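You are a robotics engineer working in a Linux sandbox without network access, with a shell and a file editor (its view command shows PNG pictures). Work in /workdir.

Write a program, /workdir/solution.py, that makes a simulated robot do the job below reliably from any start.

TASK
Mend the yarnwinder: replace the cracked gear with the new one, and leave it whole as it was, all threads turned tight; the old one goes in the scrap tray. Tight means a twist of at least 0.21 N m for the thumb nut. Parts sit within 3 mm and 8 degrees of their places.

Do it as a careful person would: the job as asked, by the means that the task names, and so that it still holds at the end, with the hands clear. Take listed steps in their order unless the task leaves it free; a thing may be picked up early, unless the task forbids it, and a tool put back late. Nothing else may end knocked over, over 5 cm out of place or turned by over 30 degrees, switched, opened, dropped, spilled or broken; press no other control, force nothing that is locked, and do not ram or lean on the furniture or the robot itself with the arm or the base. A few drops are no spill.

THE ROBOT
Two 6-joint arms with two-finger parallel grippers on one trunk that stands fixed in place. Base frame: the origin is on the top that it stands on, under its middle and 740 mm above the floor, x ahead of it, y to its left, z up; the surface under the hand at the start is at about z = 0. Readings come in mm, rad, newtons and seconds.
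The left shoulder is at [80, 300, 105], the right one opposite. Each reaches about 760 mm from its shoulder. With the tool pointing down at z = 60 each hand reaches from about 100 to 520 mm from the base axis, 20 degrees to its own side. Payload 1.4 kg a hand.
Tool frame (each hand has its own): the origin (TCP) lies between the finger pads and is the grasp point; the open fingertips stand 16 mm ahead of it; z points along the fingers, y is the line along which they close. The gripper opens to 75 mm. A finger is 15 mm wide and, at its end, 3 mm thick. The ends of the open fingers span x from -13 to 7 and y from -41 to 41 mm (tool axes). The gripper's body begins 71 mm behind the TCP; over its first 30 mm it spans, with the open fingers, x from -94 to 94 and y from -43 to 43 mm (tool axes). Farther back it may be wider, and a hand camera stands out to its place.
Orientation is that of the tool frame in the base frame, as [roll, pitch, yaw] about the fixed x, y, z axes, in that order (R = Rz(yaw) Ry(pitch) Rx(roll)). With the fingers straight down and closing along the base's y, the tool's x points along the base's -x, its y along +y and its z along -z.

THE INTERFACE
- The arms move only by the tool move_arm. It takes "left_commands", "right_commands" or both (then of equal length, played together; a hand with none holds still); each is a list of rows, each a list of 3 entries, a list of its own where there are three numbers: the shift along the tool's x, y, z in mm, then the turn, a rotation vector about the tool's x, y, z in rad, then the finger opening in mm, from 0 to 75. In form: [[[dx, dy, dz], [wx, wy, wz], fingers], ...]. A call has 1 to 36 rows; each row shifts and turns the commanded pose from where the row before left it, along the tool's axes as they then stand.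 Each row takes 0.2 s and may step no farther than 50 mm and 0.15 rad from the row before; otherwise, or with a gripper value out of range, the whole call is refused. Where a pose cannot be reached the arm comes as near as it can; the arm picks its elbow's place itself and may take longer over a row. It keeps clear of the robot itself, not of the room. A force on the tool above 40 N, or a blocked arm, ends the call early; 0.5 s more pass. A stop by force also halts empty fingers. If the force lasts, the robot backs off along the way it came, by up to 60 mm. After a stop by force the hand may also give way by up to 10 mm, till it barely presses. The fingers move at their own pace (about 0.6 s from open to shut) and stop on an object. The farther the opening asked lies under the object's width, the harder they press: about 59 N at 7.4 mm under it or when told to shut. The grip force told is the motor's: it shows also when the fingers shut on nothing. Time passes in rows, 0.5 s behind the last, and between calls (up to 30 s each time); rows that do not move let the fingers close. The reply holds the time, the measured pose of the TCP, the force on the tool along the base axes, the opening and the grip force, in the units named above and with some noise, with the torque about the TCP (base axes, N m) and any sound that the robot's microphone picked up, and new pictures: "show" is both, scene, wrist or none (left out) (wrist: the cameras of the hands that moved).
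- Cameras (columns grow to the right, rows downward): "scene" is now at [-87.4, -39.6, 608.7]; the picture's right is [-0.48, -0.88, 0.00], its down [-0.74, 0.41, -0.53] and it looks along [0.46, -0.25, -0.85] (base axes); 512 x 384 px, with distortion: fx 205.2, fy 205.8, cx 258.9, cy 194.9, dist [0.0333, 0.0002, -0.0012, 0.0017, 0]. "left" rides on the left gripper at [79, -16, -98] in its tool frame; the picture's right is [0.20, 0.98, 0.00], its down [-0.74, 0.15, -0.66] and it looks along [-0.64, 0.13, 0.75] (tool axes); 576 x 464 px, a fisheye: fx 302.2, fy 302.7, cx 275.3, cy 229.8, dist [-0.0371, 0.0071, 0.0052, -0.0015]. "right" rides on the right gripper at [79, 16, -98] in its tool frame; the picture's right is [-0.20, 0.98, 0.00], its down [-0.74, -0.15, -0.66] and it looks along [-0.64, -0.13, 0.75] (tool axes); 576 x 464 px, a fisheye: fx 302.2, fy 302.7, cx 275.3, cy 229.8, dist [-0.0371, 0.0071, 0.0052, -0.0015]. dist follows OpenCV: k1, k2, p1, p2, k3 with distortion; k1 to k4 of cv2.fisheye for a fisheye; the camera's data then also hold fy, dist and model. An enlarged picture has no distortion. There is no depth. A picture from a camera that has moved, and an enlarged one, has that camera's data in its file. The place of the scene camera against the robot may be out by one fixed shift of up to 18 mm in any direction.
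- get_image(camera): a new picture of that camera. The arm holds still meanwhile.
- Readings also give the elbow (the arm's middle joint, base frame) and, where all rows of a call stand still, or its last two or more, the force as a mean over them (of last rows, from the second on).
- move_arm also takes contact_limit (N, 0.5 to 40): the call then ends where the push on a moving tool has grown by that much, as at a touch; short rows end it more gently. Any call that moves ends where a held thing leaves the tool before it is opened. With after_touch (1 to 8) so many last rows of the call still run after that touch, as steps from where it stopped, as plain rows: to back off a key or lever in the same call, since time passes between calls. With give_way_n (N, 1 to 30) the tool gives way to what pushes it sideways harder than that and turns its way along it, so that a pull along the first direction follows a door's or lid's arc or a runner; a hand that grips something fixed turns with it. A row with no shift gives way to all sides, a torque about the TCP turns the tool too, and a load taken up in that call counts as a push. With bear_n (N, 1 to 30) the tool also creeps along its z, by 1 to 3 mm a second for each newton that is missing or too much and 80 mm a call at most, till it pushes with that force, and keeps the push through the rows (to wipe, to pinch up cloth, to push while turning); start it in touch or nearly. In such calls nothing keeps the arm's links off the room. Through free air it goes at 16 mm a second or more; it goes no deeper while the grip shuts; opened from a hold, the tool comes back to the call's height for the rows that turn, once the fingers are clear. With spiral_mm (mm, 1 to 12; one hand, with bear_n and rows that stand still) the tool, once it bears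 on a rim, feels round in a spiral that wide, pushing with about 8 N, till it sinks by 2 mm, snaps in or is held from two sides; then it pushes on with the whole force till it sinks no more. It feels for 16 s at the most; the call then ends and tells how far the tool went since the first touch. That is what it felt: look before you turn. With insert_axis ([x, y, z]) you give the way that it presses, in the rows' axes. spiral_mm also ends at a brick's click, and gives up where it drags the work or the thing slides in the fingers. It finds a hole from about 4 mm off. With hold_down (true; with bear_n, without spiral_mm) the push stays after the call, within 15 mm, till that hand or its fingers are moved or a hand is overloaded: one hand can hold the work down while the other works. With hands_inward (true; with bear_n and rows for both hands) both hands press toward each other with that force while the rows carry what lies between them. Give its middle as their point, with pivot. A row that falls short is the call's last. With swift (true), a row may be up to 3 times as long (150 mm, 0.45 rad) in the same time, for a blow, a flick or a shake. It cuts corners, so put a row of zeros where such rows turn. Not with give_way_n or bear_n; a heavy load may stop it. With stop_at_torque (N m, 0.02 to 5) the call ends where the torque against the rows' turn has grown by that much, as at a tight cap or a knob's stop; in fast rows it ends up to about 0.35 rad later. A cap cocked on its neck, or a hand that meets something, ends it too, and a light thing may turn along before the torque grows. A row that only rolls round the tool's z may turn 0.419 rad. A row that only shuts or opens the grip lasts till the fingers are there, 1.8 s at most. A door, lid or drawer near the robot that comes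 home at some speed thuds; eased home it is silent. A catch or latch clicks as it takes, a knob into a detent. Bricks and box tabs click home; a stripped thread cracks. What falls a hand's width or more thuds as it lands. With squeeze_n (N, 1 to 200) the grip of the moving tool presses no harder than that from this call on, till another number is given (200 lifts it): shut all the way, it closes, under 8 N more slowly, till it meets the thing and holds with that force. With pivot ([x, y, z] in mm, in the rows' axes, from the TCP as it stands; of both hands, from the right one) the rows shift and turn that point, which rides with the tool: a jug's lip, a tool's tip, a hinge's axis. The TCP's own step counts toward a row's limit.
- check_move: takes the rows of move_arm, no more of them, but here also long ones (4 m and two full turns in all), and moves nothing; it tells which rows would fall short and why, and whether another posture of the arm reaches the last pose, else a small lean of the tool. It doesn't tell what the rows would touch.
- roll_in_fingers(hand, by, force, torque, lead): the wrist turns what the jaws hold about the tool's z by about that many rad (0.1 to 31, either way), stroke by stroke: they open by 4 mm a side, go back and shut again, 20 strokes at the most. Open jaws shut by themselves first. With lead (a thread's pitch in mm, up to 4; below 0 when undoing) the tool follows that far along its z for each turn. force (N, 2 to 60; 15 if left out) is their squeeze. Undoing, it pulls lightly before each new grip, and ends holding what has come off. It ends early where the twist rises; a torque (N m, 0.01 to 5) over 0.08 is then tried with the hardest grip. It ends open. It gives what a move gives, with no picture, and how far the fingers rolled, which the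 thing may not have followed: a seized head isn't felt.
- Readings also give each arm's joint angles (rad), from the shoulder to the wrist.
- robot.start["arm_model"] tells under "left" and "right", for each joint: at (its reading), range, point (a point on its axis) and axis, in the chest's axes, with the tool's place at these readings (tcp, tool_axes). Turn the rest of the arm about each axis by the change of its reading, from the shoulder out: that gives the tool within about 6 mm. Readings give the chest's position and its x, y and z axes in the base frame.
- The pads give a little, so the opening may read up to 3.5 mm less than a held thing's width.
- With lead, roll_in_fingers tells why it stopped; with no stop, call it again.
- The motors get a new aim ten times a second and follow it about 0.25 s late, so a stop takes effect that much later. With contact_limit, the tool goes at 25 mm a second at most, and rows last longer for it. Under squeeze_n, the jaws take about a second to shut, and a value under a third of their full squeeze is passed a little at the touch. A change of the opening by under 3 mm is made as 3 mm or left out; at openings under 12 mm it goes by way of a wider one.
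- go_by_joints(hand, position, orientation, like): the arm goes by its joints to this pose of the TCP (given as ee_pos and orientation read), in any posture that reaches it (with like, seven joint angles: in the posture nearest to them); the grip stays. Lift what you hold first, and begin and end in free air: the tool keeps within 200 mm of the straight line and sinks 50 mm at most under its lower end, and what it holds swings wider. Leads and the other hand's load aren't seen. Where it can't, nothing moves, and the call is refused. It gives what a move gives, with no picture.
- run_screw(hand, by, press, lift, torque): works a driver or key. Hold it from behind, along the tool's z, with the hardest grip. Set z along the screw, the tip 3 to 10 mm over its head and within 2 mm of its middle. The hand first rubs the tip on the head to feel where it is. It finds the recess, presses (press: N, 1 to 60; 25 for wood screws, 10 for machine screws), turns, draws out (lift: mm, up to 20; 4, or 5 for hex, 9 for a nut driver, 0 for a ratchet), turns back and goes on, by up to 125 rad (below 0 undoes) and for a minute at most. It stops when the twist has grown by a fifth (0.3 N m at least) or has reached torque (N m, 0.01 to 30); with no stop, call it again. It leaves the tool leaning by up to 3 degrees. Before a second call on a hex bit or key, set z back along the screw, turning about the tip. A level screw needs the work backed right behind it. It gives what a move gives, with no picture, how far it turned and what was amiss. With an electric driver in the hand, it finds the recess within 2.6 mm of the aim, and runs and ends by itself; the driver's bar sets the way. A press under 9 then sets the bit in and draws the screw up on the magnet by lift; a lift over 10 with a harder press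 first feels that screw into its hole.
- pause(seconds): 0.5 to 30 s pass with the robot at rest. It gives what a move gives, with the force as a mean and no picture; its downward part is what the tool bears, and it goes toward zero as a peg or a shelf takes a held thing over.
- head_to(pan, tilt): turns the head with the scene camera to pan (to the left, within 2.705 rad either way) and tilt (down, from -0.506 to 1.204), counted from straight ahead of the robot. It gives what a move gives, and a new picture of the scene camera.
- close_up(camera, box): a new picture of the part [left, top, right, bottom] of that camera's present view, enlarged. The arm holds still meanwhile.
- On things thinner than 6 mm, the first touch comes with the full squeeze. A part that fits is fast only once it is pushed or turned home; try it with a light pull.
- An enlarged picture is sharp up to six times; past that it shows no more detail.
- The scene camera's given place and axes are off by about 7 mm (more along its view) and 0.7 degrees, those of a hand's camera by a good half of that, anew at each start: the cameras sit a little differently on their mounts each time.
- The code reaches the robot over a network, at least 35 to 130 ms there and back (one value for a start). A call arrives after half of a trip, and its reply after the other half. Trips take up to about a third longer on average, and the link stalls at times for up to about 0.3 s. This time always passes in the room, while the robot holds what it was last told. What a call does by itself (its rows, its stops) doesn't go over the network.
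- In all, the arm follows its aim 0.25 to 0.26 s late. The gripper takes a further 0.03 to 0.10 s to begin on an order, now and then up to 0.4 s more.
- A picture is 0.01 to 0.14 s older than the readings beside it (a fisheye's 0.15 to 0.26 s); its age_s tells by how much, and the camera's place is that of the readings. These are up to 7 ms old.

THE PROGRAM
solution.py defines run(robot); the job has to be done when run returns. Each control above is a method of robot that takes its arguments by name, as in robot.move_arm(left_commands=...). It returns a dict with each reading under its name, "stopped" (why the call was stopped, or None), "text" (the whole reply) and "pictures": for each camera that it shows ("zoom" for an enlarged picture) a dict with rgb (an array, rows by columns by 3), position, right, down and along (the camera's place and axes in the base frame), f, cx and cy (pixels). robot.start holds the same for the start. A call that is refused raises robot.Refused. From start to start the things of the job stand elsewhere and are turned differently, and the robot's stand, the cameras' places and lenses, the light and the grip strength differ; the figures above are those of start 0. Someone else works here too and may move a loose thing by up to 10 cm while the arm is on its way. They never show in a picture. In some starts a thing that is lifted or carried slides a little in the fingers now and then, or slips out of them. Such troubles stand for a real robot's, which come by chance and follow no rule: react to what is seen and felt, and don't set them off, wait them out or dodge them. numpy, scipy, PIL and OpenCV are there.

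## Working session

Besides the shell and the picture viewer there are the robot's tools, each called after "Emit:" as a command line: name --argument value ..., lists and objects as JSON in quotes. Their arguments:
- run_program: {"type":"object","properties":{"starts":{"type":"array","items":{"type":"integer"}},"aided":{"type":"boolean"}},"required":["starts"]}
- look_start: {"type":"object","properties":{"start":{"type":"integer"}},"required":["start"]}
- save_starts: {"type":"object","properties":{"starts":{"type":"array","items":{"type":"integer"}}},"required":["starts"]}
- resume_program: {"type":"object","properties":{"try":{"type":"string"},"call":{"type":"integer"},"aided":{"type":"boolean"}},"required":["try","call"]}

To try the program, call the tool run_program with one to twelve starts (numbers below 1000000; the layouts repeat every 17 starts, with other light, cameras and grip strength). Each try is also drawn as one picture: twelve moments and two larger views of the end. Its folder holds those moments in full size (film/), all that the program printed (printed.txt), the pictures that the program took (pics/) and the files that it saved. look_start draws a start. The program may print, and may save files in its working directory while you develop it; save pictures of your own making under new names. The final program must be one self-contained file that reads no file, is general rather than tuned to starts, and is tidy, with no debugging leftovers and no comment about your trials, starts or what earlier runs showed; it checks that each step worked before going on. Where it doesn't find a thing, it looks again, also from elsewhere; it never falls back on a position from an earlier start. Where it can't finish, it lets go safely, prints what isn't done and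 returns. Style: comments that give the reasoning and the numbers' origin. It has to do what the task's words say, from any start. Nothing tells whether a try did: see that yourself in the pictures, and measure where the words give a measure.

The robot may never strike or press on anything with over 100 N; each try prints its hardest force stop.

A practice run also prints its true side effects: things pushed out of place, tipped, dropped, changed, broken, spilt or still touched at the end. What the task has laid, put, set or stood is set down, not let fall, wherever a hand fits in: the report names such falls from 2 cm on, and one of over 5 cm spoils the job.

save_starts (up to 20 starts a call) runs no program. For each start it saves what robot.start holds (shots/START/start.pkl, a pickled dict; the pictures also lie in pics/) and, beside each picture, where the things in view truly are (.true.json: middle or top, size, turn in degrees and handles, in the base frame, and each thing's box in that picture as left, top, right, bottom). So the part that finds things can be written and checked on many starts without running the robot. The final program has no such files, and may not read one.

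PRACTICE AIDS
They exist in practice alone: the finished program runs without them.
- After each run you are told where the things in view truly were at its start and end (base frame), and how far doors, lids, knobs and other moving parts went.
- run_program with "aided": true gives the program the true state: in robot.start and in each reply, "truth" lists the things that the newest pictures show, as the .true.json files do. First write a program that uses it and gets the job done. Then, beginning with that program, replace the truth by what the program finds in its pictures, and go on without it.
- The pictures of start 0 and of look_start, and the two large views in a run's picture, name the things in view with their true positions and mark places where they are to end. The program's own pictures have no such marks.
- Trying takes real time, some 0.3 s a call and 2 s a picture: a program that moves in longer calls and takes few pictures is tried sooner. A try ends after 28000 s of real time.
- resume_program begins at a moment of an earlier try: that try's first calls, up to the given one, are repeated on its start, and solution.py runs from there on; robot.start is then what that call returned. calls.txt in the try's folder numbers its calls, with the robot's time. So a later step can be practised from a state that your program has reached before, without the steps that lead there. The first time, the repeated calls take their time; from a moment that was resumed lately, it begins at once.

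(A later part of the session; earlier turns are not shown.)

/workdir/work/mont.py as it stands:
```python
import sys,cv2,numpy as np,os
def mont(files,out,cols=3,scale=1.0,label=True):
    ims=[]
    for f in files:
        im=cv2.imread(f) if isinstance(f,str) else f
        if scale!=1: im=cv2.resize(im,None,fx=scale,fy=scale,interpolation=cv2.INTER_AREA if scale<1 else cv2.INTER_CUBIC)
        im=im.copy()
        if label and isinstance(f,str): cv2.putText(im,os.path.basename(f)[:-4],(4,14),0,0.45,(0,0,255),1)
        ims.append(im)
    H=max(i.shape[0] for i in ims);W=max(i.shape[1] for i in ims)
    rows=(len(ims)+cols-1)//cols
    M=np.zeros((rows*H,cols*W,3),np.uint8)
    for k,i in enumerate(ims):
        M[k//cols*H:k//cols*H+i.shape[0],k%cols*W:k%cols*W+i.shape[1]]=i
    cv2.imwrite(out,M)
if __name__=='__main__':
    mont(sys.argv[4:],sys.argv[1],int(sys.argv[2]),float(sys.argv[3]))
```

```bash
cd /workdir && ls -la . src work runs && cat work/build.sh && wc -l src/*
```

```text
.:
total 72
drwxr-xr-x  8 agent agent  4096 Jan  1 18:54 .
drwxr-xr-x 22 root  root   4096 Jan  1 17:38 ..
drwxr-xr-x  2 agent agent  4096 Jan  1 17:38 pics
drwxr-xr-x  8 agent agent  4096 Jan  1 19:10 runs
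drwxr-xr-x 19 agent agent  4096 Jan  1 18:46 shots
-rw-r--r--  1 agent agent 34410 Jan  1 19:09 solution.py
drwxr-xr-x  2 agent agent  4096 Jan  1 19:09 src
drwxr-xr-x  3 agent agent  4096 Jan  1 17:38 start0
drwxr-xr-x  2 agent agent  4096 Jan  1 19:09 work

runs:
total 32
drwxr-xr-x 8 agent agent 4096 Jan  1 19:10 .
drwxr-xr-x 8 agent agent 4096 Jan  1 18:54 ..
drwxr-xr-x 3 agent agent 4096 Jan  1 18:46 002_start1
drwxr-xr-x 4 agent agent 4096 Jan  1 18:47 003_start5
drwxr-xr-x 4 agent agent 4096 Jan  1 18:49 004_start5
drwxr-xr-x 4 agent agent 4096 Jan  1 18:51 005_start5
drwxr-xr-x 4 agent agent 4096 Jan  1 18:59 006_start5
drwxr-xr-x 4 agent agent 4096 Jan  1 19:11 007_start5

src:
total 52
drwxr-xr-x 2 agent agent  4096 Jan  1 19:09 .
drwxr-xr-x 8 agent agent  4096 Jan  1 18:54 ..
-rw-r--r-- 1 agent agent  4447 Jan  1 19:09 a_geom.py
-rw-r--r-- 1 agent agent  9804 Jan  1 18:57 b_shape.py
-rw-r--r-- 1 agent agent  4676 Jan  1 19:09 c_fit.py
-rw-r--r-- 1 agent agent  1963 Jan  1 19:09 d_parts.py
-rw-r--r-- 1 agent agent 11055 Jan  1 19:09 e_arm.py

work:
total 8912
drwxr-xr-x 2 agent agent    4096 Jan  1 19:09 .
drwxr-xr-x 8 agent agent    4096 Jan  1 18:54 ..
-rw-r--r-- 1 agent agent 1613482 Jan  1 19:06 a.png
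-rw-r--r-- 1 agent agent    1694 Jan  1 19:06 armfit.py
-rw-r--r-- 1 agent agent 2616554 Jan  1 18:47 b.png
-rwxr-xr-x 1 agent agent     128 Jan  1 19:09 build.sh
-rw-r--r-- 1 agent agent    2398 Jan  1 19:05 bundle.py
-rw-r--r-- 1 agent agent    3322 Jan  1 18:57 c005.pkl
-rw-r--r-- 1 agent agent    2465 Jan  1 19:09 ex1.py
-rw-r--r-- 1 agent agent    2461 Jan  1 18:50 exlib.py
-rw-r--r-- 1 agent agent    2253 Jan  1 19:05 fing.pkl
-rw-r--r-- 1 agent agent    2382 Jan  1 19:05 fing.py
-rw-r--r-- 1 agent agent    2094 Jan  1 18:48 kin.py
-rw-r--r-- 1 agent agent 2523542 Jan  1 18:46 m1.png
-rw-r--r-- 1 agent agent 2285975 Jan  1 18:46 m2.png
-rw-r--r-- 1 agent agent    3630 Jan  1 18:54 model0.py
-rw-r--r-- 1 agent agent     802 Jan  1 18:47 mont.py
-rw-r--r-- 1 agent agent    1154 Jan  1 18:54 t1.py
-rw-r--r-- 1 agent agent    1201 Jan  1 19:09 vis.py
-rw-r--r-- 1 agent agent    4695 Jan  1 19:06 wind.pkl
-rw-r--r-- 1 agent agent    4169 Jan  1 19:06 wind.py
#!/bin/bash
cd /workdir; cat src/*.py "$@" > solution.py; python3 -c "compile(open('solution.py').read(),'solution.py','exec')"
  128 src/a_geom.py
  181 src/b_shape.py
   92 src/c_fit.py
   28 src/d_parts.py
  233 src/e_arm.py
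  662 total
```

```bash
cd /workdir && cat src/a_geom.py src/b_shape.py
```

```text
import cv2
import numpy as np
from scipy.linalg import cho_factor, cho_solve
from scipy.ndimage import gaussian_filter1d
from scipy.spatial import ConvexHull
from scipy.spatial.transform import Rotation

# Lengths are in mm, angles in rad; a pose is a 4 x 4 matrix.
DEG = np.pi / 180
UP = np.array([0.0, 0.0, 1.0])


def pose(p=(0, 0, 0), turn=(0, 0, 0)):
    """The pose at p, turned by a rotation vector."""
    T = np.eye(4)
    T[:3, :3] = cv2.Rodrigues(np.array(turn, float))[0]
    T[:3, 3] = p
    return T


def upright(x=0.0, y=0.0, z=0.0, yaw=0.0):
    return pose((x, y, z), (0, 0, yaw))


def inv(T):
    U = np.eye(4)
    U[:3, :3] = T[:3, :3].T
    U[:3, 3] = -T[:3, :3].T @ T[:3, 3]
    return U


def carry(T, points):
    return np.asarray(points, float) @ T[:3, :3].T + T[:3, 3]


def rotvec(R):
    return Rotation.from_matrix(R[:3, :3]).as_rotvec()


def nudged(T, step):
    """T shifted by step[:3] and turned about its own origin by step[3:], both in the outer frame."""
    U = pose(T[:3, 3] + step[:3], step[3:6])
    U[:3, :3] = U[:3, :3] @ T[:3, :3]
    return U


def gap(A, B):
    """The step that nudges B into A."""
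    return np.r_[A[:3, 3] - B[:3, 3], rotvec(A[:3, :3] @ B[:3, :3].T)]


def unit(v):
    return v / np.maximum(np.linalg.norm(v, axis=-1, keepdims=True), 1e-9)


def wrap(angle, period=2 * np.pi):
    return (angle + period / 2) % period - period / 2


def yaw_of(T):
    return np.arctan2(T[1, 0] - T[0, 1], T[0, 0] + T[1, 1])


def tilt_of(T):
    return np.arccos(np.clip(T[2, 2], -1, 1))


class Picture:
    """A picture with its lens, and the camera's pose as the robot reads it."""

    def __init__(self, data):
        self.rgb = np.asarray(data["rgb"], np.float32)
        self.size = np.array(self.rgb.shape[1::-1])
        self.f = np.array([data["f"], data.get("fy", data["f"])])
        self.centre = np.array([data["cx"], data["cy"]])
        self.model = data.get("model")
        self.dist = np.array(data.get("dist", np.zeros(5)), float)
        u, _, v = np.linalg.svd(np.array([data["right"], data["down"], data["along"]], float).T)
        self.read = pose(data["position"])
        self.read[:3, :3] = u @ v
        self.blurred = {}

    def project(self, P):
        """Pixels of points in the camera's frame."""
        k = self.dist
        if self.model == "fisheye":
            r = np.maximum(np.hypot(P[..., 0], P[..., 1]), 1e-9)
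            a = np.minimum(np.arctan2(r, P[..., 2]), 1.3)
            a2 = a * a
            xy = P[..., :2] * (a * (1 + a2 * (k[0] + a2 * (k[1] + a2 * (k[2] + a2 * k[3])))) / r)[..., None]
        else:
            xy = P[..., :2] / np.maximum(P[..., 2:], 1e-3)
            if self.model:
                x, y = xy[..., 0], xy[..., 1]
                r2 = x * x + y * y
                g = 1 + r2 * (k[0] + r2 * (k[1] + r2 * k[4]))
                xy = np.stack([x * g + 2 * k[2] * x * y + k[3] * (r2 + 2 * x * x),
                               y * g + k[2] * (r2 + 2 * y * y) + 2 * k[3] * x * y], -1)
        return xy * self.f + self.centre

    def rays(self, pixels):
        """Unit rays in the camera's frame."""
        xy = ((np.asarray(pixels, float) - self.centre) / self.f).reshape(-1, 1, 2)
        if self.model == "fisheye":
            xy = cv2.fisheye.undistortPoints(xy, np.eye(3), self.dist)
        elif self.model:
            xy = cv2.undistortPoints(xy, np.eye(3), self.dist)
        return unit(np.c_[xy.reshape(-1, 2), np.ones(len(xy))])

    def shows(self, P, margin=4):
        """Which points lie in the picture; a fisheye's is black beyond 62 degrees."""
        px = self.project(P)
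        inside = ((px > margin) & (px < self.size - 1 - margin)).all(-1)
        return inside & (unit(P)[..., 2] > np.cos(60 * DEG))

    def at(self, pixels, image=None):
        pixels = np.asarray(pixels, np.float32)
        flat = pixels.reshape(len(pixels), -1, 2)
        out = cv2.remap(self.rgb if image is None else image, flat, None, cv2.INTER_LINEAR,
                        borderMode=cv2.BORDER_REPLICATE)
        return out.reshape(pixels.shape[:-1] + (-1,))

    def slopes(self, blur):
        """Slopes of the blurred log colour, along the rows and down the columns."""
        if blur not in self.blurred:
            image = cv2.GaussianBlur(np.log(self.rgb + DARK), (0, 0), blur)
            self.blurred[blur] = np.gradient(image, axis=1), np.gradient(image, axis=0)
        return self.blurred[blur]


# ---------------------------------------------------------------- shapes

# Typical RGB of each material. Only their ratios are used, so light and colour cast drop out.
COLOURS = {
    "table": (160, 156, 140), "beech": (172, 138, 76), "walnut": (105, 68, 44), "steel": (135, 128, 115),
    "brass": (150, 105, 22), "red": (135, 36, 30), "knob": (170, 135, 78), "green": (66, 130, 70),
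    "blue": (38, 72, 112), "black": (52, 50, 46), "ochre": (135, 108, 36), "orange": (180, 72, 18),
    "slate": (98, 102, 98), "finger": (48, 46, 42),
}
MATERIALS = list(COLOURS)
# Log colour as two hue axes and brightness; shading changes brightness, so that counts less.
HUE_AXES = np.array([[0.707, -0.707, 0], [0.408, 0.408, -0.816], [0.2, 0.2, 0.2]])
DARK = 12.0  # added before the logarithm, to keep the grain of dark pixels down
TONES = np.log(np.array([COLOURS[m] for m in MATERIALS]) + DARK) @ HUE_AXES.T


def turned(profile, x=0.0, y=0.0, sides=32, phase=0.0):
    """Corners of a convex lathe shape with the profile [(radius, z), ...]."""
    a = phase + np.arange(sides) * 2 * np.pi / sides
    return np.vstack([np.c_[x + r * np.cos(a), y + r * np.sin(a), np.full(sides, z)] for r, z in profile])


def block(x0, x1, y0, y1, z0, z1, bevel=0.0):
    """Corners of a box with bevelled edges."""
    out = []
    for sx, sy, sz in np.ndindex(2, 2, 2):
        corner = np.array([(x0, x1)[sx], (y0, y1)[sy], (z0, z1)[sz]], float)
        inward = bevel * (1 - 2 * np.array([sx, sy, sz]))
        out += [corner + inward * keep for keep in 1 - np.eye(3)]
    return np.array(out)


def teeth(count, outline, z0, z1, bevel, phase=0.0):
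    """One convex piece a tooth; outline is [(radius, half width), ...] from root to tip."""
    tip = outline[-1][0]
    one = [(r, s * w, z) for r, w in outline for s in (1, -1)
           for z in (z0 + bevel * (r == tip), z1 - bevel * (r == tip))]
    return [carry(upright(yaw=phase + 2 * np.pi * i / count), one) for i in range(count)]


class Shape:
    """A rigid thing made of convex pieces, with sample points along its edges.

    pieces: [(corners, material, trust)]; trust weighs the piece's edges, 0 lets it only hide things.
    bores: [(x, y, z, radius)], rims of holes that open upward; they show as a change of shade.
    """

    def __init__(self, pieces, bores=(), spacing=2.0):
        self.planes, self.material, balls, rows = [], [], [], []
        for corners, material, trust in pieces:
            hull = ConvexHull(corners)
            self.planes.append(np.unique(hull.equations.round(5), axis=0))
            self.material.append(MATERIALS.index(material))
            middle = (corners.max(0) + corners.min(0)) / 2
            balls.append(np.r_[middle, np.linalg.norm(corners - middle, axis=1).max()])
            if trust:
                rows += self._edge_rows(hull, spacing, trust)
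        for x, y, z, radius in bores:
            for a in np.linspace(0, 2 * np.pi, int(2 * np.pi * radius / spacing) + 6, endpoint=False):
                c, s = np.cos(a), np.sin(a)
                rows.append([x + radius * c, y + radius * s, z, -s, c, 0, *UP, *UP, 1, 1])
        self.balls = np.array(balls)
        rows = np.array(rows).reshape(-1, 14)
        self.point, self.tangent, self.face_a, self.face_b = np.split(rows[:, :12], 4, axis=1)
        self.sharp, self.trust = rows[:, 12] > 0, rows[:, 13]
        self.corners = np.vstack([piece[0] for piece in pieces])

    @staticmethod
    def _edge_rows(hull, spacing, trust):
        rows, normal = [], hull.equations[:, :3]
        for i, (corners, neighbours) in enumerate(zip(hull.simplices, hull.neighbors)):
            for k, j in enumerate(neighbours):
                bend = normal[i] @ normal[j]
                if j < i or bend > 0.99999:
                    continue
                a, b = hull.points[np.delete(corners, k)]
                length = np.linalg.norm(b - a)
                n = max(1, round(length / spacing))
                weight = trust * min(1.0, length / n / spacing)
                rows += [[*(a + (b - a) * (m + 0.5) / n), *((b - a) / length), *normal[i], *normal[j],
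                          bend < 0.8, weight] for m in range(n)]
        return rows

    def cast(self, origin, rays):
        """Distance to the first piece along each ray (inf for none), and its material."""
        depth, material = np.full(len(rays), np.inf), np.zeros(len(rays), int)
        to = self.balls[:, :3] - origin
        near = (to * to).sum(1) - (rays @ to.T) ** 2 < self.balls[:, 3] ** 2
        for k in np.flatnonzero(near.any(0)):
            i, planes = np.flatnonzero(near[:, k]), self.planes[k]
            slope = rays[i] @ planes[:, :3].T
            t = -(planes[:, :3] @ origin + planes[:, 3]) / np.where(slope == 0, 1e-12, slope)
            enter, leave = np.where(slope < 0, t, -np.inf).max(1), np.where(slope < 0, np.inf, t).min(1)
            hit = (enter < leave) & (enter > 0) & (enter < depth[i])
            depth[i[hit]], material[i[hit]] = enter[hit], self.material[k]
        return depth, material


def cast(things, rays):
    """Casts rays from the camera at things, a list of (shape, pose in the camera's frame).

    Gives depth, material and the index of the thing hit; whatever is not modelled counts as table.
    """
    depth, material, owner = np.full(len(rays), np.inf), np.zeros(len(rays), int), np.full(len(rays), -1)
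    for k, (shape, T) in enumerate(things):
        d, m = shape.cast(inv(T)[:3, 3], rays @ T[:3, :3])
        closer = d < depth
        depth[closer], material[closer], owner[closer] = d[closer], m[closer], k
    return depth, material, owner


class Outline:
    """The edges that a picture should show of things[k], with the change of colour across each."""

    def __init__(self, picture, things, k, creases=True, most=700):
        shape, T = things[k]
        self.picture = picture
        sight = shape.point - inv(T)[:3, 3]
        a, b = (sight * shape.face_a).sum(1) < 0, (sight * shape.face_b).sum(1) < 0
        i = np.flatnonzero((a != b) | (a & b & shape.sharp & creases))
        i = i[picture.shows(carry(T, shape.point[i]))]
        thinning = max(1.0, len(i) / most)
        i = i[np.arange(0, len(i) - 0.5, thinning).astype(int)]
        P, tangent = carry(T, shape.point[i]), shape.tangent[i] @ T[:3, :3].T
        across = np.cross(unit(P), tangent)
        foreshortening = np.linalg.norm(across, axis=1)
        across = unit(across)
        # Rays 0.8 mm to either side of an edge tell what meets there.
        depth, material, _ = cast(things, unit(np.vstack([P, P - 0.8 * across, P + 0.8 * across])))
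        depth, material = depth.reshape(3, -1) - np.linalg.norm(P, axis=1), material.reshape(3, -1)
        change = TONES[material[2]] - TONES[material[1]]
        coloured = np.linalg.norm(change, axis=1) > 0.15
        seen = (depth[0] > -0.7) & (depth[1:].min(0) > -8) & (foreshortening > 0.3) & (coloured | creases)
        self.point, self.across = shape.point[i][seen], across[seen] @ T[:3, :3]
        self.change, self.coloured = unit(change[seen]), coloured[seen]
        self.weight = (thinning * shape.trust[i] * foreshortening * np.where(coloured, 1.0, 0.3))[seen]

    def pixels(self, T):
        """Each edge point's pixel, its unit normal there, and the pixels per mm across it."""
        px = self.picture.project(carry(T, self.point))
        step = self.picture.project(carry(T, self.point + 0.1 * self.across)) - px
        return px, unit(step), np.linalg.norm(step, axis=1) * 10

    def response(self, slope):
        """How well slopes of log colour (edge, ..., 3) agree with the expected edges."""
        slope = slope @ HUE_AXES.T
        shape = (-1,) + (1,) * (slope.ndim - 2)
        along = (slope * self.change.reshape(shape + (3,))).sum(-1)
        return np.where(self.coloured.reshape(shape), along, np.abs(slope[..., 2]))

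    def agreement(self, poses, blur):
        """For many poses of the thing at once: the mean edge strength under the outline."""
        normal = self.pixels(poses[len(poses) // 2])[1]
        P = np.einsum("kij,nj->nki", poses[:, :3, :3], self.point) + poses[:, :3, 3]
        px = self.picture.project(P)
        du, dv = (self.picture.at(px, image) for image in self.picture.slopes(blur))
        r = self.response(du * normal[:, None, :1] + dv * normal[:, None, 1:])
        return self.weight @ (np.tanh(r * blur / 0.12) * self.picture.shows(P))

    def match(self, T, reach):
        """Searches reach pixels to both sides of each edge; keeps where the best edge lies."""
        px, normal, self.scale = self.pixels(T)
        s = np.arange(-int(reach) - 3, int(reach) + 4)
        line = px[:, None] + s[:, None] * normal[:, None]
        side = normal[:, None, ::-1] * (1, -1)
        profile = sum(self.picture.at(line + k * side) for k in (-1, 0, 1)) / 3
        slope = gaussian_filter1d(profile, 0.9, axis=1, order=1, mode="nearest")
        r = self.response(slope / (gaussian_filter1d(profile, 4, axis=1, mode="nearest") + DARK))
        peak = (r[:, 1:-1] >= r[:, :-2]) & (r[:, 1:-1] > r[:, 2:]) & (np.abs(s[1:-1]) <= reach + 0.5)
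        j = 1 + (peak * np.maximum(r[:, 1:-1], 0) * np.exp(-0.5 * (s[1:-1] / (0.7 * reach)) ** 2)).argmax(1)
        n = np.arange(len(j))
        low, top, high = r[n, j - 1], r[n, j], r[n, j + 1]
        self.found = peak[n, j - 1] & (top > np.where(self.coloured, 0.025, 0.012))
        shift = s[j] + np.clip(0.5 * (low - high) / np.minimum(low - 2 * top + high, -1e-9), -1, 1)
        self.normal, self.target = normal, px + shift[:, None] * normal

    def misfit(self, T):
        """Distance in pixels from each edge point to the edge that match found for it."""
        return ((self.picture.project(carry(T, self.point)) - self.target) * self.normal).sum(1)
```

```bash
cd /workdir && cat src/c_fit.py src/d_parts.py
```

```text
# ---------------------------------------------------------------- fitting shapes to pictures

def spread(shift, turn):
    """Covariance of a pose from its standard deviations (mm and degrees; one number or three)."""
    return np.diag(np.r_[np.ones(3) * shift, np.ones(3) * turn * DEG] ** 2 + np.r_[[1e-6] * 3, [1e-10] * 3])


def poses_of(steps):
    T = np.tile(np.eye(4), (len(steps), 1, 1))
    T[:, :3, :3], T[:, :3, 3] = Rotation.from_rotvec(steps[:, 3:]).as_matrix(), steps[:, :3]
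    return T


class Fit:
    """Moves a rigid group of things until its outline lies on the edges in pictures from one viewpoint.

    group and others are lists of (shape, pose in the camera's frame). The unknown is a step about the
    frame `about` (in the camera's frame too) whose prior has the covariance `doubt`.
    """

    def __init__(self, pictures, group, others, about, doubt, creases=False):
        self.pictures, self.group, self.others = pictures, group, others
        self.about, self.doubt, self.creases = about, doubt, creases
        self.step = np.zeros(6)
        self.information, self.pull = np.zeros((6, 6)), np.zeros(6)
        self.quality, self.length = 0.0, 0.0

    def motion(self, step=None):
        step = self.step if step is None else step
        return self.about @ pose(step[:3], step[3:]) @ inv(self.about)

    def outlines(self, picture, most):
        things = [(shape, self.motion() @ T) for shape, T in self.group] + self.others
        lines = [(Outline(picture, things, k, self.creases, most), T) for k, (_, T) in enumerate(self.group)]
        return [(line, T) for line, T in lines if len(line.point) > 1]

    def search(self, tries=1200):
        """Tries steps drawn from the prior, then ever nearer to the best one, on ever sharper edges."""
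        rng = np.random.default_rng(0)
        root = np.linalg.cholesky(self.doubt)
        for width, blur, count in ((1.3, 3.0, tries), (0.35, 2.0, tries // 3), (0.12, 1.3, tries // 4)):
            lines = self.outlines(self.pictures[0], 160 // len(self.group) + 40)
            if not lines:
                break
            steps = self.step + width * rng.standard_normal((count, 6)) @ root.T
            steps[count // 2] = self.step
            motions = self.about @ poses_of(steps) @ inv(self.about)
            score = sum(line.agreement(motions @ T, blur) for line, T in lines)
            score /= sum(line.weight.sum() for line, _ in lines)
            self.step = steps[(score - 0.004 * (np.linalg.solve(root, steps.T) ** 2).sum(0)).argmax()]
        return self

    def refine(self, reaches=(6, 4, 3)):
        """Robust least squares; reaches are the search ranges in pixels of the first picture."""
        prior = np.linalg.inv(self.doubt)
        for reach in reaches:
            lines = []
            for picture in self.pictures:
                wide = reach * max(1.0, picture.f[0] / self.pictures[0].f[0]) ** 0.75
                for line, T in self.outlines(picture, 500):
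                    line.match(self.motion() @ T, wide)
                    lines.append((line, T, wide))
            if not lines:
                self.quality = self.length = 0.0
                return self
            scale = np.concatenate([line.scale for line, _, _ in lines])
            weight = np.concatenate([line.weight for line, _, _ in lines])
            found = np.concatenate([line.found for line, _, _ in lines])
            outlier = np.concatenate([np.full(len(line.scale), wide / 2.5) for line, _, wide in lines])
            # An edge is good to 0.4 px and the model to 0.2 mm; errors are alike over some five points.
            variance = 5 * (0.4 ** 2 + (0.2 * scale) ** 2)

            def misfit(step):
                motion = self.motion(step)
                return np.concatenate([line.misfit(motion @ T) for line, T, _ in lines])

            for _ in range(3):
                r = misfit(self.step)
                J = np.array([(misfit(self.step + d) - r) / d.sum() for d in np.diag([1e-2] * 3 + [1e-4] * 3)])
                w = weight * found / variance / (1 + (r / outlier) ** 2) ** 2
                self.information = (J * w) @ J.T
                self.pull = self.information @ self.step - J @ (w * r)
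                self.step = np.linalg.solve(self.information + prior, self.pull)
            good = weight * found * (np.abs(misfit(self.step)) < np.maximum(1.2, 0.7 * scale))
            self.length, self.quality = good.sum(), good.sum() / weight.sum()
        return self

    def surprise(self):
        """The step's size in standard deviations of the prior."""
        return np.sqrt(self.step @ np.linalg.solve(self.doubt, self.step))


# ---------------------------------------------------------------- the winder and the hand

def finger(side):
    """One finger in the tool frame, shut; sections (z, near x, far x, inner y, near and far outer y)."""
    sections = [(15.2, 6.6, -5, 0, 2.7, 2), (-10.3, 6.3, -27.4, 0.5, 7.4, 4), (-54.4, 6.6, -48, 4, 25.5, 10)]
    a, b, c = ([(near, side * inner, z), (far, side * inner, z), (near, side * thick, z), (far, side * thin, z)]
               for z, near, far, inner, thick, thin in sections)
    return Shape([(np.array(a + b), "finger", 1), (np.array(b + c), "finger", 0.5)], spacing=1.0)


FINGERS = {1: finger(1), -1: finger(-1)}
PALM = Shape([(block(-70, 14, -45, 45, -90, -48), "finger", 0)])

BASE = Shape([(block(-52, 52, -150, 150, -0.4, 18, 1.75), "beech", 1)]
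             + [(turned([(3.8, 18), (3.8, 18.6), (2.3, 19.8)], x, y, 16), "steel", 1) for x in (38, -38) for y in (135, -135)]
             + [(turned([(9, 18), (9, 56)], 0, y), "steel", 0) for y in (125, -125)]
             + [(turned([(4, 56), (4, 84), (2.8, 86)], 0, y, 16), "steel", 0.3) for y in (125, -125)]
             + [(turned([(1.5, 18), (1.5, 145)], 40, -85, 8), "steel", 0)])
BAR = Shape([(block(-21, 21, -143, 143, -1, 11, 0.6), "walnut", 1)])
NUT = Shape([(turned([(13.5, 0), (14.3, 0.8), (14.3, 14.2), (13.5, 15)]), "brass", 1)])
CONE = Shape([(turned([(40, 0), (40, 3.4)], sides=48), "green", 1), (turned([(20.5, 3.4), (14.5, 82.3), (12.5, 84.3)]), "green", 1)])
CAP = Shape([(turned([(10.9, 0), (10.9, 11.5), (8.4, 14.2)]), "black", 1)])
CRANK = Shape([(turned([(15, 0), (15, 14)]), "red", 1), (block(-47.6, 0, -7.6, 7.6, 0, 7, 0.6), "red", 1),
               (turned([(7.9, 7), (7.9, 37.5), (5, 42.4)], -40.3, 0, 24), "knob", 1)])
TRAIN = Shape([(turned([(37, 20), (37, 30)], 0, 52), "ochre", 0), (turned([(10, 30), (10, 70)], 0, 52), "ochre", 0),
               (turned([(31, 30), (31, 41)]), "blue", 0), (turned([(15, 20), (15, 56)], 0, -45), "black", 0)])
```

```bash
cd /workdir && cat src/e_arm.py work/ex1.py work/vis.py
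```

```text
# ---------------------------------------------------------------- one arm

class Chain:
    """An arm's kinematics from robot.start["arm_model"], for many postures at once."""

    def __init__(self, start, side):
        model = start["arm_model"][side]
        chest = pose(start["chest position"])
        chest[:3, :3] = np.array(start["chest axes"]).T
        self.real = np.flatnonzero(np.linalg.norm(model["axis"], axis=1) > 0.5)
        self.zero, self.range = np.array(model["at"])[self.real], np.array(model["range"])[self.real]
        self.point = carry(chest, np.array(model["point"])[self.real])
        self.axis = unit(np.array(model["axis"])[self.real] @ chest[:3, :3].T)
        self.tool = pose(model["tcp"])
        self.tool[:3, :3] = Rotation.from_matrix(np.array(model["tool_axes"]).T).as_matrix()
        self.tool = chest @ self.tool

    def forward(self, q):
        """Tool poses, their Jacobians, and the pose of each link relative to the start."""
        T = np.tile(np.eye(4), (len(q), 1, 1))
        links, axes, points = [], [], []
        for i, (axis, point) in enumerate(zip(self.axis, self.point)):
            axes.append(T[:, :3, :3] @ axis)
            points.append(T[:, :3, :3] @ point + T[:, :3, 3])
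            K, angle = np.cross(np.eye(3), axis), (q[:, i] - self.zero[i])[:, None, None]
            joint = np.tile(np.eye(4), (len(q), 1, 1))
            joint[:, :3, :3] += np.sin(angle) * K + (1 - np.cos(angle)) * (K @ K)
            joint[:, :3, 3] = point - joint[:, :3, :3] @ point
            T = T @ joint
            links.append(T)
        T = T @ self.tool
        axes, points = np.stack(axes, 1), np.stack(points, 1)
        J = np.concatenate([np.cross(axes, T[:, None, :3, 3] - points), axes], 2)
        return T, J.transpose(0, 2, 1), links

    def solve(self, goals):
        """Joint angles for tool poses, and how far (rad) each posture is from its nearest joint limit."""
        goals = np.asarray(goals).reshape(-1, 4, 4)
        q = np.tile(self.zero, (len(goals), 1))
        wrist = goals[:, :3] @ inv(self.tool) @ np.r_[self.point[5], 1] - self.point[0]
        swing = np.arctan2(wrist[:, 1], wrist[:, 0])
        q[:, 0] = swing * self.axis[0, 2]
        q[:, 5] = wrap(np.arctan2(-goals[:, 0, 1], goals[:, 1, 1]) - swing) * np.sign(self.axis[5, 2])
        lever = np.array([1, 1, 1, 200, 200, 200.0])
        for _ in range(14):
            T, J, _ = self.forward(q)
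            turn = Rotation.from_matrix(goals[:, :3, :3] @ T[:, :3, :3].transpose(0, 2, 1)).as_rotvec()
            error, J = np.c_[goals[:, :3, 3] - T[:, :3, 3], turn] * lever, J * lever[:, None]
            if np.abs(error).max() < 0.05:
                break
            Jt = J.transpose(0, 2, 1)
            step = np.linalg.solve(Jt @ J + 50 * np.eye(6), Jt @ error[..., None])[..., 0]
            q += step / np.maximum(1, np.abs(step).max(1, keepdims=True) / 0.5)
        room = np.minimum(q - self.range[:, 0], self.range[:, 1] - q)
        # The arm is stretched straight at an elbow reading of 0.25 or so, and is of no use near there.
        room[:, 2] -= 0.4
        return q, np.where(np.abs(error).max(1) < 0.5, room.min(1), -1.0)


class Drift:
    """Learns where the tool truly is, against its reading, from sightings of the winder.

    The error is a Gaussian process over the joint angles: fixed errors of the arm's foot, links and
    joint zeros, a part that bends smoothly with the posture, and play, which fades as the arm travels.
    """

    def __init__(self, chain):
        self.chain = chain
        self.seen, self.errors, self.noise, self.gram = [], [], [], np.zeros((0, 0))

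    def _describe(self, q, travel):
        (T,), (J,), links = self.chain.forward(q[None])

        def rigid(link, point, shift, turn):
            R, arm = link[:3, :3], T[:3, 3] - carry(link, point)
            columns = np.block([[R, np.cross(R.T, arm).T], [np.zeros((3, 3)), R]])
            return columns * np.r_[np.ones(3) * shift, np.ones(3) * turn * DEG]

        # The foot's share includes the error of the winder's place as the scene camera gave it.
        fixed = [rigid(np.eye(4), self.chain.point[0], (12, 12, 3), (0.7, 0.7, 1.0)), J * 2 * DEG]
        fixed += [rigid(link[0], point, 1.0, 0.3) for link, point in zip(links, self.chain.point)]
        return q, travel, np.hstack(fixed), J * DEG

    @staticmethod
    def _kernel(many, one):
        q, travel, fixed, J = (np.array(column) for column in zip(*many))
        apart = (q - one[0]) ** 2
        bend = 1.5 ** 2 * np.exp(-0.5 * apart / 1.2 ** 2) + 0.5 ** 2 * np.exp(-0.5 * apart.sum(1, keepdims=True) / 0.8 ** 2)
        fade = np.exp(-np.abs(travel - one[1]) / 80)[:, None]
        K = fixed @ one[2].T + (J * (bend + 0.08 ** 2 * fade)[:, None]) @ one[3].T
        return (K + fade[..., None] * spread(0.2, 0.05)).reshape(-1, 6)

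    def add(self, q, travel, error, noise):
        one = self._describe(q, travel)
        self.seen.append(one)
        self.errors.append(error)
        column = self._kernel(self.seen, one)
        column[-6:] += noise
        self.gram = np.block([[self.gram, column[:-6]], [column.T]])
        self.factor = cho_factor(self.gram)
        self.weights = cho_solve(self.factor, np.concatenate(self.errors))

    def error(self, q, travel):
        if not self.seen:
            return np.zeros(6)
        return self._kernel(self.seen, self._describe(q, travel)).T @ self.weights

    def doubt(self, q, travel):
        one = self._describe(q, travel)
        own = self._kernel([one], one)
        if not self.seen:
            return own
        k = self._kernel(self.seen, one)
        return own - k.T @ cho_solve(self.factor, k)


def between(A, B, share):
    return nudged(A, gap(B, A) * share)


class Arm:
    """Moves one hand in true coordinates. The robot does not tell its commanded pose, so that is tracked."""

    def __init__(self, robot, side):
        self.robot, self.side = robot, side
        self.chain = Chain(robot.start, side)
        self.drift = Drift(self.chain)
        self.travel, self.read = 0.0, None
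        self.take(robot.start)
        self.command, self.opening = self.read.copy(), 75.0
        self.mount = inv(self.read) @ Picture(robot.start["pictures"][side]).read

    def take(self, reply):
        """Keeps the readings of a reply."""
        self.reply = reply
        read = pose(reply[self.side + "_ee_pos"])
        read[:3, :3] = Rotation.from_euler("xyz", reply[self.side + "_orientation"]).as_matrix()
        if self.read is not None:
            self.travel += self.length(read, self.read)
        self.read = read
        self.q = np.array(reply[self.side + "_joint angles"])[self.chain.real]
        self.width = reply[self.side + "_width"]
        self.force = np.array(reply.get(self.side + "_mean force", reply[self.side + "_ft_force"]))
        self.moment = np.array(reply[self.side + "_moment"])

    @staticmethod
    def length(A, B):
        """A distance between poses that counts a turn at a lever of 100 mm."""
        return np.linalg.norm(gap(A, B) * [1, 1, 1, 100, 100, 100])

    @property
    def tool(self):
        """Where the tool truly is."""
        return nudged(self.read, self.drift.error(self.q, self.travel))

    def reading_for(self, T):
        """What the arm would read with its tool truly at T."""
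        read, travel = T, self.travel + self.length(T, self.tool)
        for _ in range(2):
            read = nudged(T, -self.drift.error(self.chain.solve(read)[0][0], travel))
        return read

    def send(self, commands, rest=2, **options):
        """Plays commanded poses, one a row, and `rest` still rows. False if the arm did not get through."""
        rows = []
        for T in list(commands) + [None] * rest:
            step = np.eye(4) if T is None else inv(self.command) @ T
            rows.append([step[:3, 3].tolist(), rotvec(step).tolist(), float(self.opening)])
            self.command = self.command @ step
        for i in range(0, len(rows), 36):
            self.take(self.robot.move_arm(**{self.side + "_commands": rows[i:i + 36]}, **options))
            if self.reply["stopped"] or "out of reach" in self.reply["text"]:
                self.command = self.read.copy()
                return False
        return True

    def glide(self, commands, pace=30.0, **options):
        """Runs through commanded poses at `pace` mm a row, easing in and out so that nothing overshoots."""
        corners = [self.command] + list(commands)
        steps = [gap(b, a) for a, b in zip(corners, corners[1:])]
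        # A row may turn by 0.15 rad; 0.11 leaves room for the easing.
        cost = [max(np.linalg.norm(s[:3]) / pace, np.linalg.norm(s[3:]) / 0.11, 1e-6) for s in steps]
        marks = np.r_[0, np.cumsum(cost)]
        count = int(np.ceil(marks[-1])) + 2 * (marks[-1] > 0.5)
        speed = np.minimum(1, np.minimum(np.arange(count) + 0.7, count - 0.5 - np.arange(count)) / 2)
        rows = []
        for s in np.cumsum(speed) / speed.sum() * marks[-1]:
            i = min(np.searchsorted(marks, s, "right"), len(steps)) - 1
            rows.append(nudged(corners[i], steps[i] * (s - marks[i]) / cost[i]))
        return self.send(rows, **options)

    def go(self, poses, pace=30.0, **options):
        """Moves the tool through true poses."""
        return self.glide([self.reading_for(T) for T in poses], pace, **options)

    def shift(self, step, pace=10.0, **options):
        """Moves the command by a step, so that what the joints' friction holds back stays as it is."""
        return self.glide([nudged(self.command, np.r_[step, np.zeros(6 - len(step))])], pace, **options)

    def settle(self, T, within=0.5, tries=5):
        """Corrects the command until the tool lies at T; friction leaves it 1 to 2 mm off at first."""
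        for _ in range(tries):
            error = gap(T, self.tool)
            if np.linalg.norm(error * [1, 1, 0.5, 0, 0, 0]) < within and np.linalg.norm(error[3:]) < 0.8 * DEG:
                return True
            if not self.shift(error * [0.8, 0.8, 0.8, 0.5, 0.5, 0.5], rest=1):
                break
        return False

    def grip(self, opening, **options):
        self.opening = opening
        return self.send([], rest=2, **options)

    def picture(self, box=None):
        return snap(self.robot, self.side, box)

    def hand_shapes(self):
        """The fingers and the palm in the hand camera's frame."""
        T = inv(self.mount)
        return [(FINGERS[s], T @ pose((0, s * self.width / 2, 0))) for s in (1, -1)] + [(PALM, T)]


def snap(robot, camera, box=None):
    if box is None:
        return Picture(robot.get_image(camera=camera)["pictures"][camera])
    return Picture(robot.close_up(camera=camera, box=[int(v) for v in box])["pictures"]["zoom"])


def hand_pose(point, yaw, pitch=0.0):
    """The tool pose with the middle of the fingertips at point, leaning its fingers forward by pitch."""
    return upright(*point, yaw) @ pose(turn=(0, np.pi - pitch, 0)) @ pose((-1, 0, -15.2))

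import pickle
np.set_printoptions(precision=2,suppress=True,linewidth=190)
U6=np.array([1,1,1,57.3,57.3,57.3])
def run(robot):
    W=upright(320,20)
    world=[(BASE,W),(BAR,W@upright(0,0,56)),(NUT,W@upright(0,125,67)),(NUT,W@upright(0,-125,67)),(CONE,W@upright(0,-45,70)),(CAP,W@upright(0,52,85)),(CRANK,W@upright(0,52,70)),(TRAIN,W)]
    a=Arm(robot,'left')
    def calib():
        pics=[a.picture(),a.picture([150,110,400,330])]
        h=a.hand_shapes();f=Fit(pics,h[:2],h[2:],inv(a.mount),spread(3.5,0.2)).search().refine()
        a.mount=inv(f.motion()@inv(a.mount));print('mount',f.step*U6,f.quality)
    def look(tag='',learn=True):
        p=a.picture();T=a.tool;Ci=inv(T@a.mount)
        doubt=a.drift.doubt(a.q,a.travel)+(0 if learn else spread(3,1))
        f=Fit([p],[(s,Ci@X) for s,X in world],a.hand_shapes(),Ci@pose(T[:3,3]),doubt*1.5).search().refine()
        noise=np.linalg.inv(f.information+1e-3*np.linalg.inv(spread(10,3)));step=noise@f.pull
        Tt=inv(f.motion(step)@Ci)@inv(a.mount)
        print(tag,'q %.2f len %d'%(f.quality,f.length),'innov',gap(Tt,T)*U6,'sd',np.sqrt(np.diag(noise))*U6,'err',gap(Tt,a.read)*U6)
        if learn: a.drift.add(a.q,a.travel,gap(Tt,a.read),noise)
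        return Tt
    def rep(tag): print('   ',tag,'t',a.reply['t'],'tool',a.tool[:3,3],'read-cmd',gap(a.read,a.command)*U6,'F',a.force,'M',a.moment,a.reply['stopped'],[l for l in a.reply['text'].split('\n') if not l.startswith(('left_','right_','chest','head','t:','left joints'))])
    a.go([hand_pose((330,260,130),-20*DEG,10*DEG)]);calib()
    for p,y,pt in (((260,150,130),-40,20),((240,90,120),-30,20),((230,100,60),-20,10),((230,100,30),-20,10)):
        T=hand_pose(p,y*DEG,pt*DEG);a.go([T]);rep('go');look()
        for i in range(4): ok=a.settle(T,tries=1);print('      settle',ok,gap(a.tool,T)*U6)
    a.grip(10)
    a.go([hand_pose((230,100,8),-20*DEG,10*DEG)],10);look();rep('above')
    for i in range(9):
        a.shift([0,0,-2.5]);rep('press');look('press',False)
    a.shift([0,0,30]);rep('up');look('up',False)
    T=hand_pose((230,100,12),-20*DEG,10*DEG)
    a.go([T],10);a.settle(T);rep('above')
    a.shift([0,0,-25],3,contact_limit=4);rep('contact4')
    a.send([]);rep('still')
    a.shift([0,0,10]);rep('up10')
    a.command=a.read.copy();a.go([T],10);a.settle(T);rep('above')
    a.send([],rest=12,bear_n=8);rep('bear8');look('bear',False)
    a.send([]);rep('still')
    a.command=a.read.copy();a.shift([0,0,20]);rep('up20')
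import sys,pickle,json,glob
sys.path.insert(0,'/workdir/work')
for _f in sorted(glob.glob('/workdir/src/[a-w]_*.py')): exec(compile(open(_f).read(),_f,'exec'))
from mont import mont
np.set_printoptions(precision=2,suppress=True,linewidth=170)
def loadpic(f):
    f=f[:-4] if f.endswith('.png') else f
    j=json.load(open(f+'.json'));j['rgb']=cv2.imread(f+'.png')[:,:,::-1];return Picture(j)
def draw(pic,things,scale=1.5,creases=True,which=None,crop=None):
    im=cv2.resize(pic.rgb[:,:,::-1].astype(np.uint8),None,fx=scale,fy=scale,interpolation=cv2.INTER_CUBIC)
    for k in (range(len(things)) if which is None else which):
        o=Outline(pic,things,k,creases,most=5000)
        if len(o.point)==0: continue
        px=(o.pixels(things[k][1])[0]+0.5)*scale-0.5
        for p,c in zip(px,o.coloured):
            cv2.circle(im,(int(p[0]*16),int(p[1]*16)),12,(255,0,255) if c else (255,255,0),-1,cv2.LINE_AA,4)
    if crop is not None: im=im[int(crop[1]*scale):int(crop[3]*scale),int(crop[0]*scale):int(crop[2]*scale)]
    return im
def rdT(r,side):
    T=pose(r[side+'_ee_pos']);T[:3,:3]=Rotation.from_euler('xyz',r[side+'_orientation']).as_matrix();return T
U6=np.array([1,1,1,57.3,57.3,57.3])
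```

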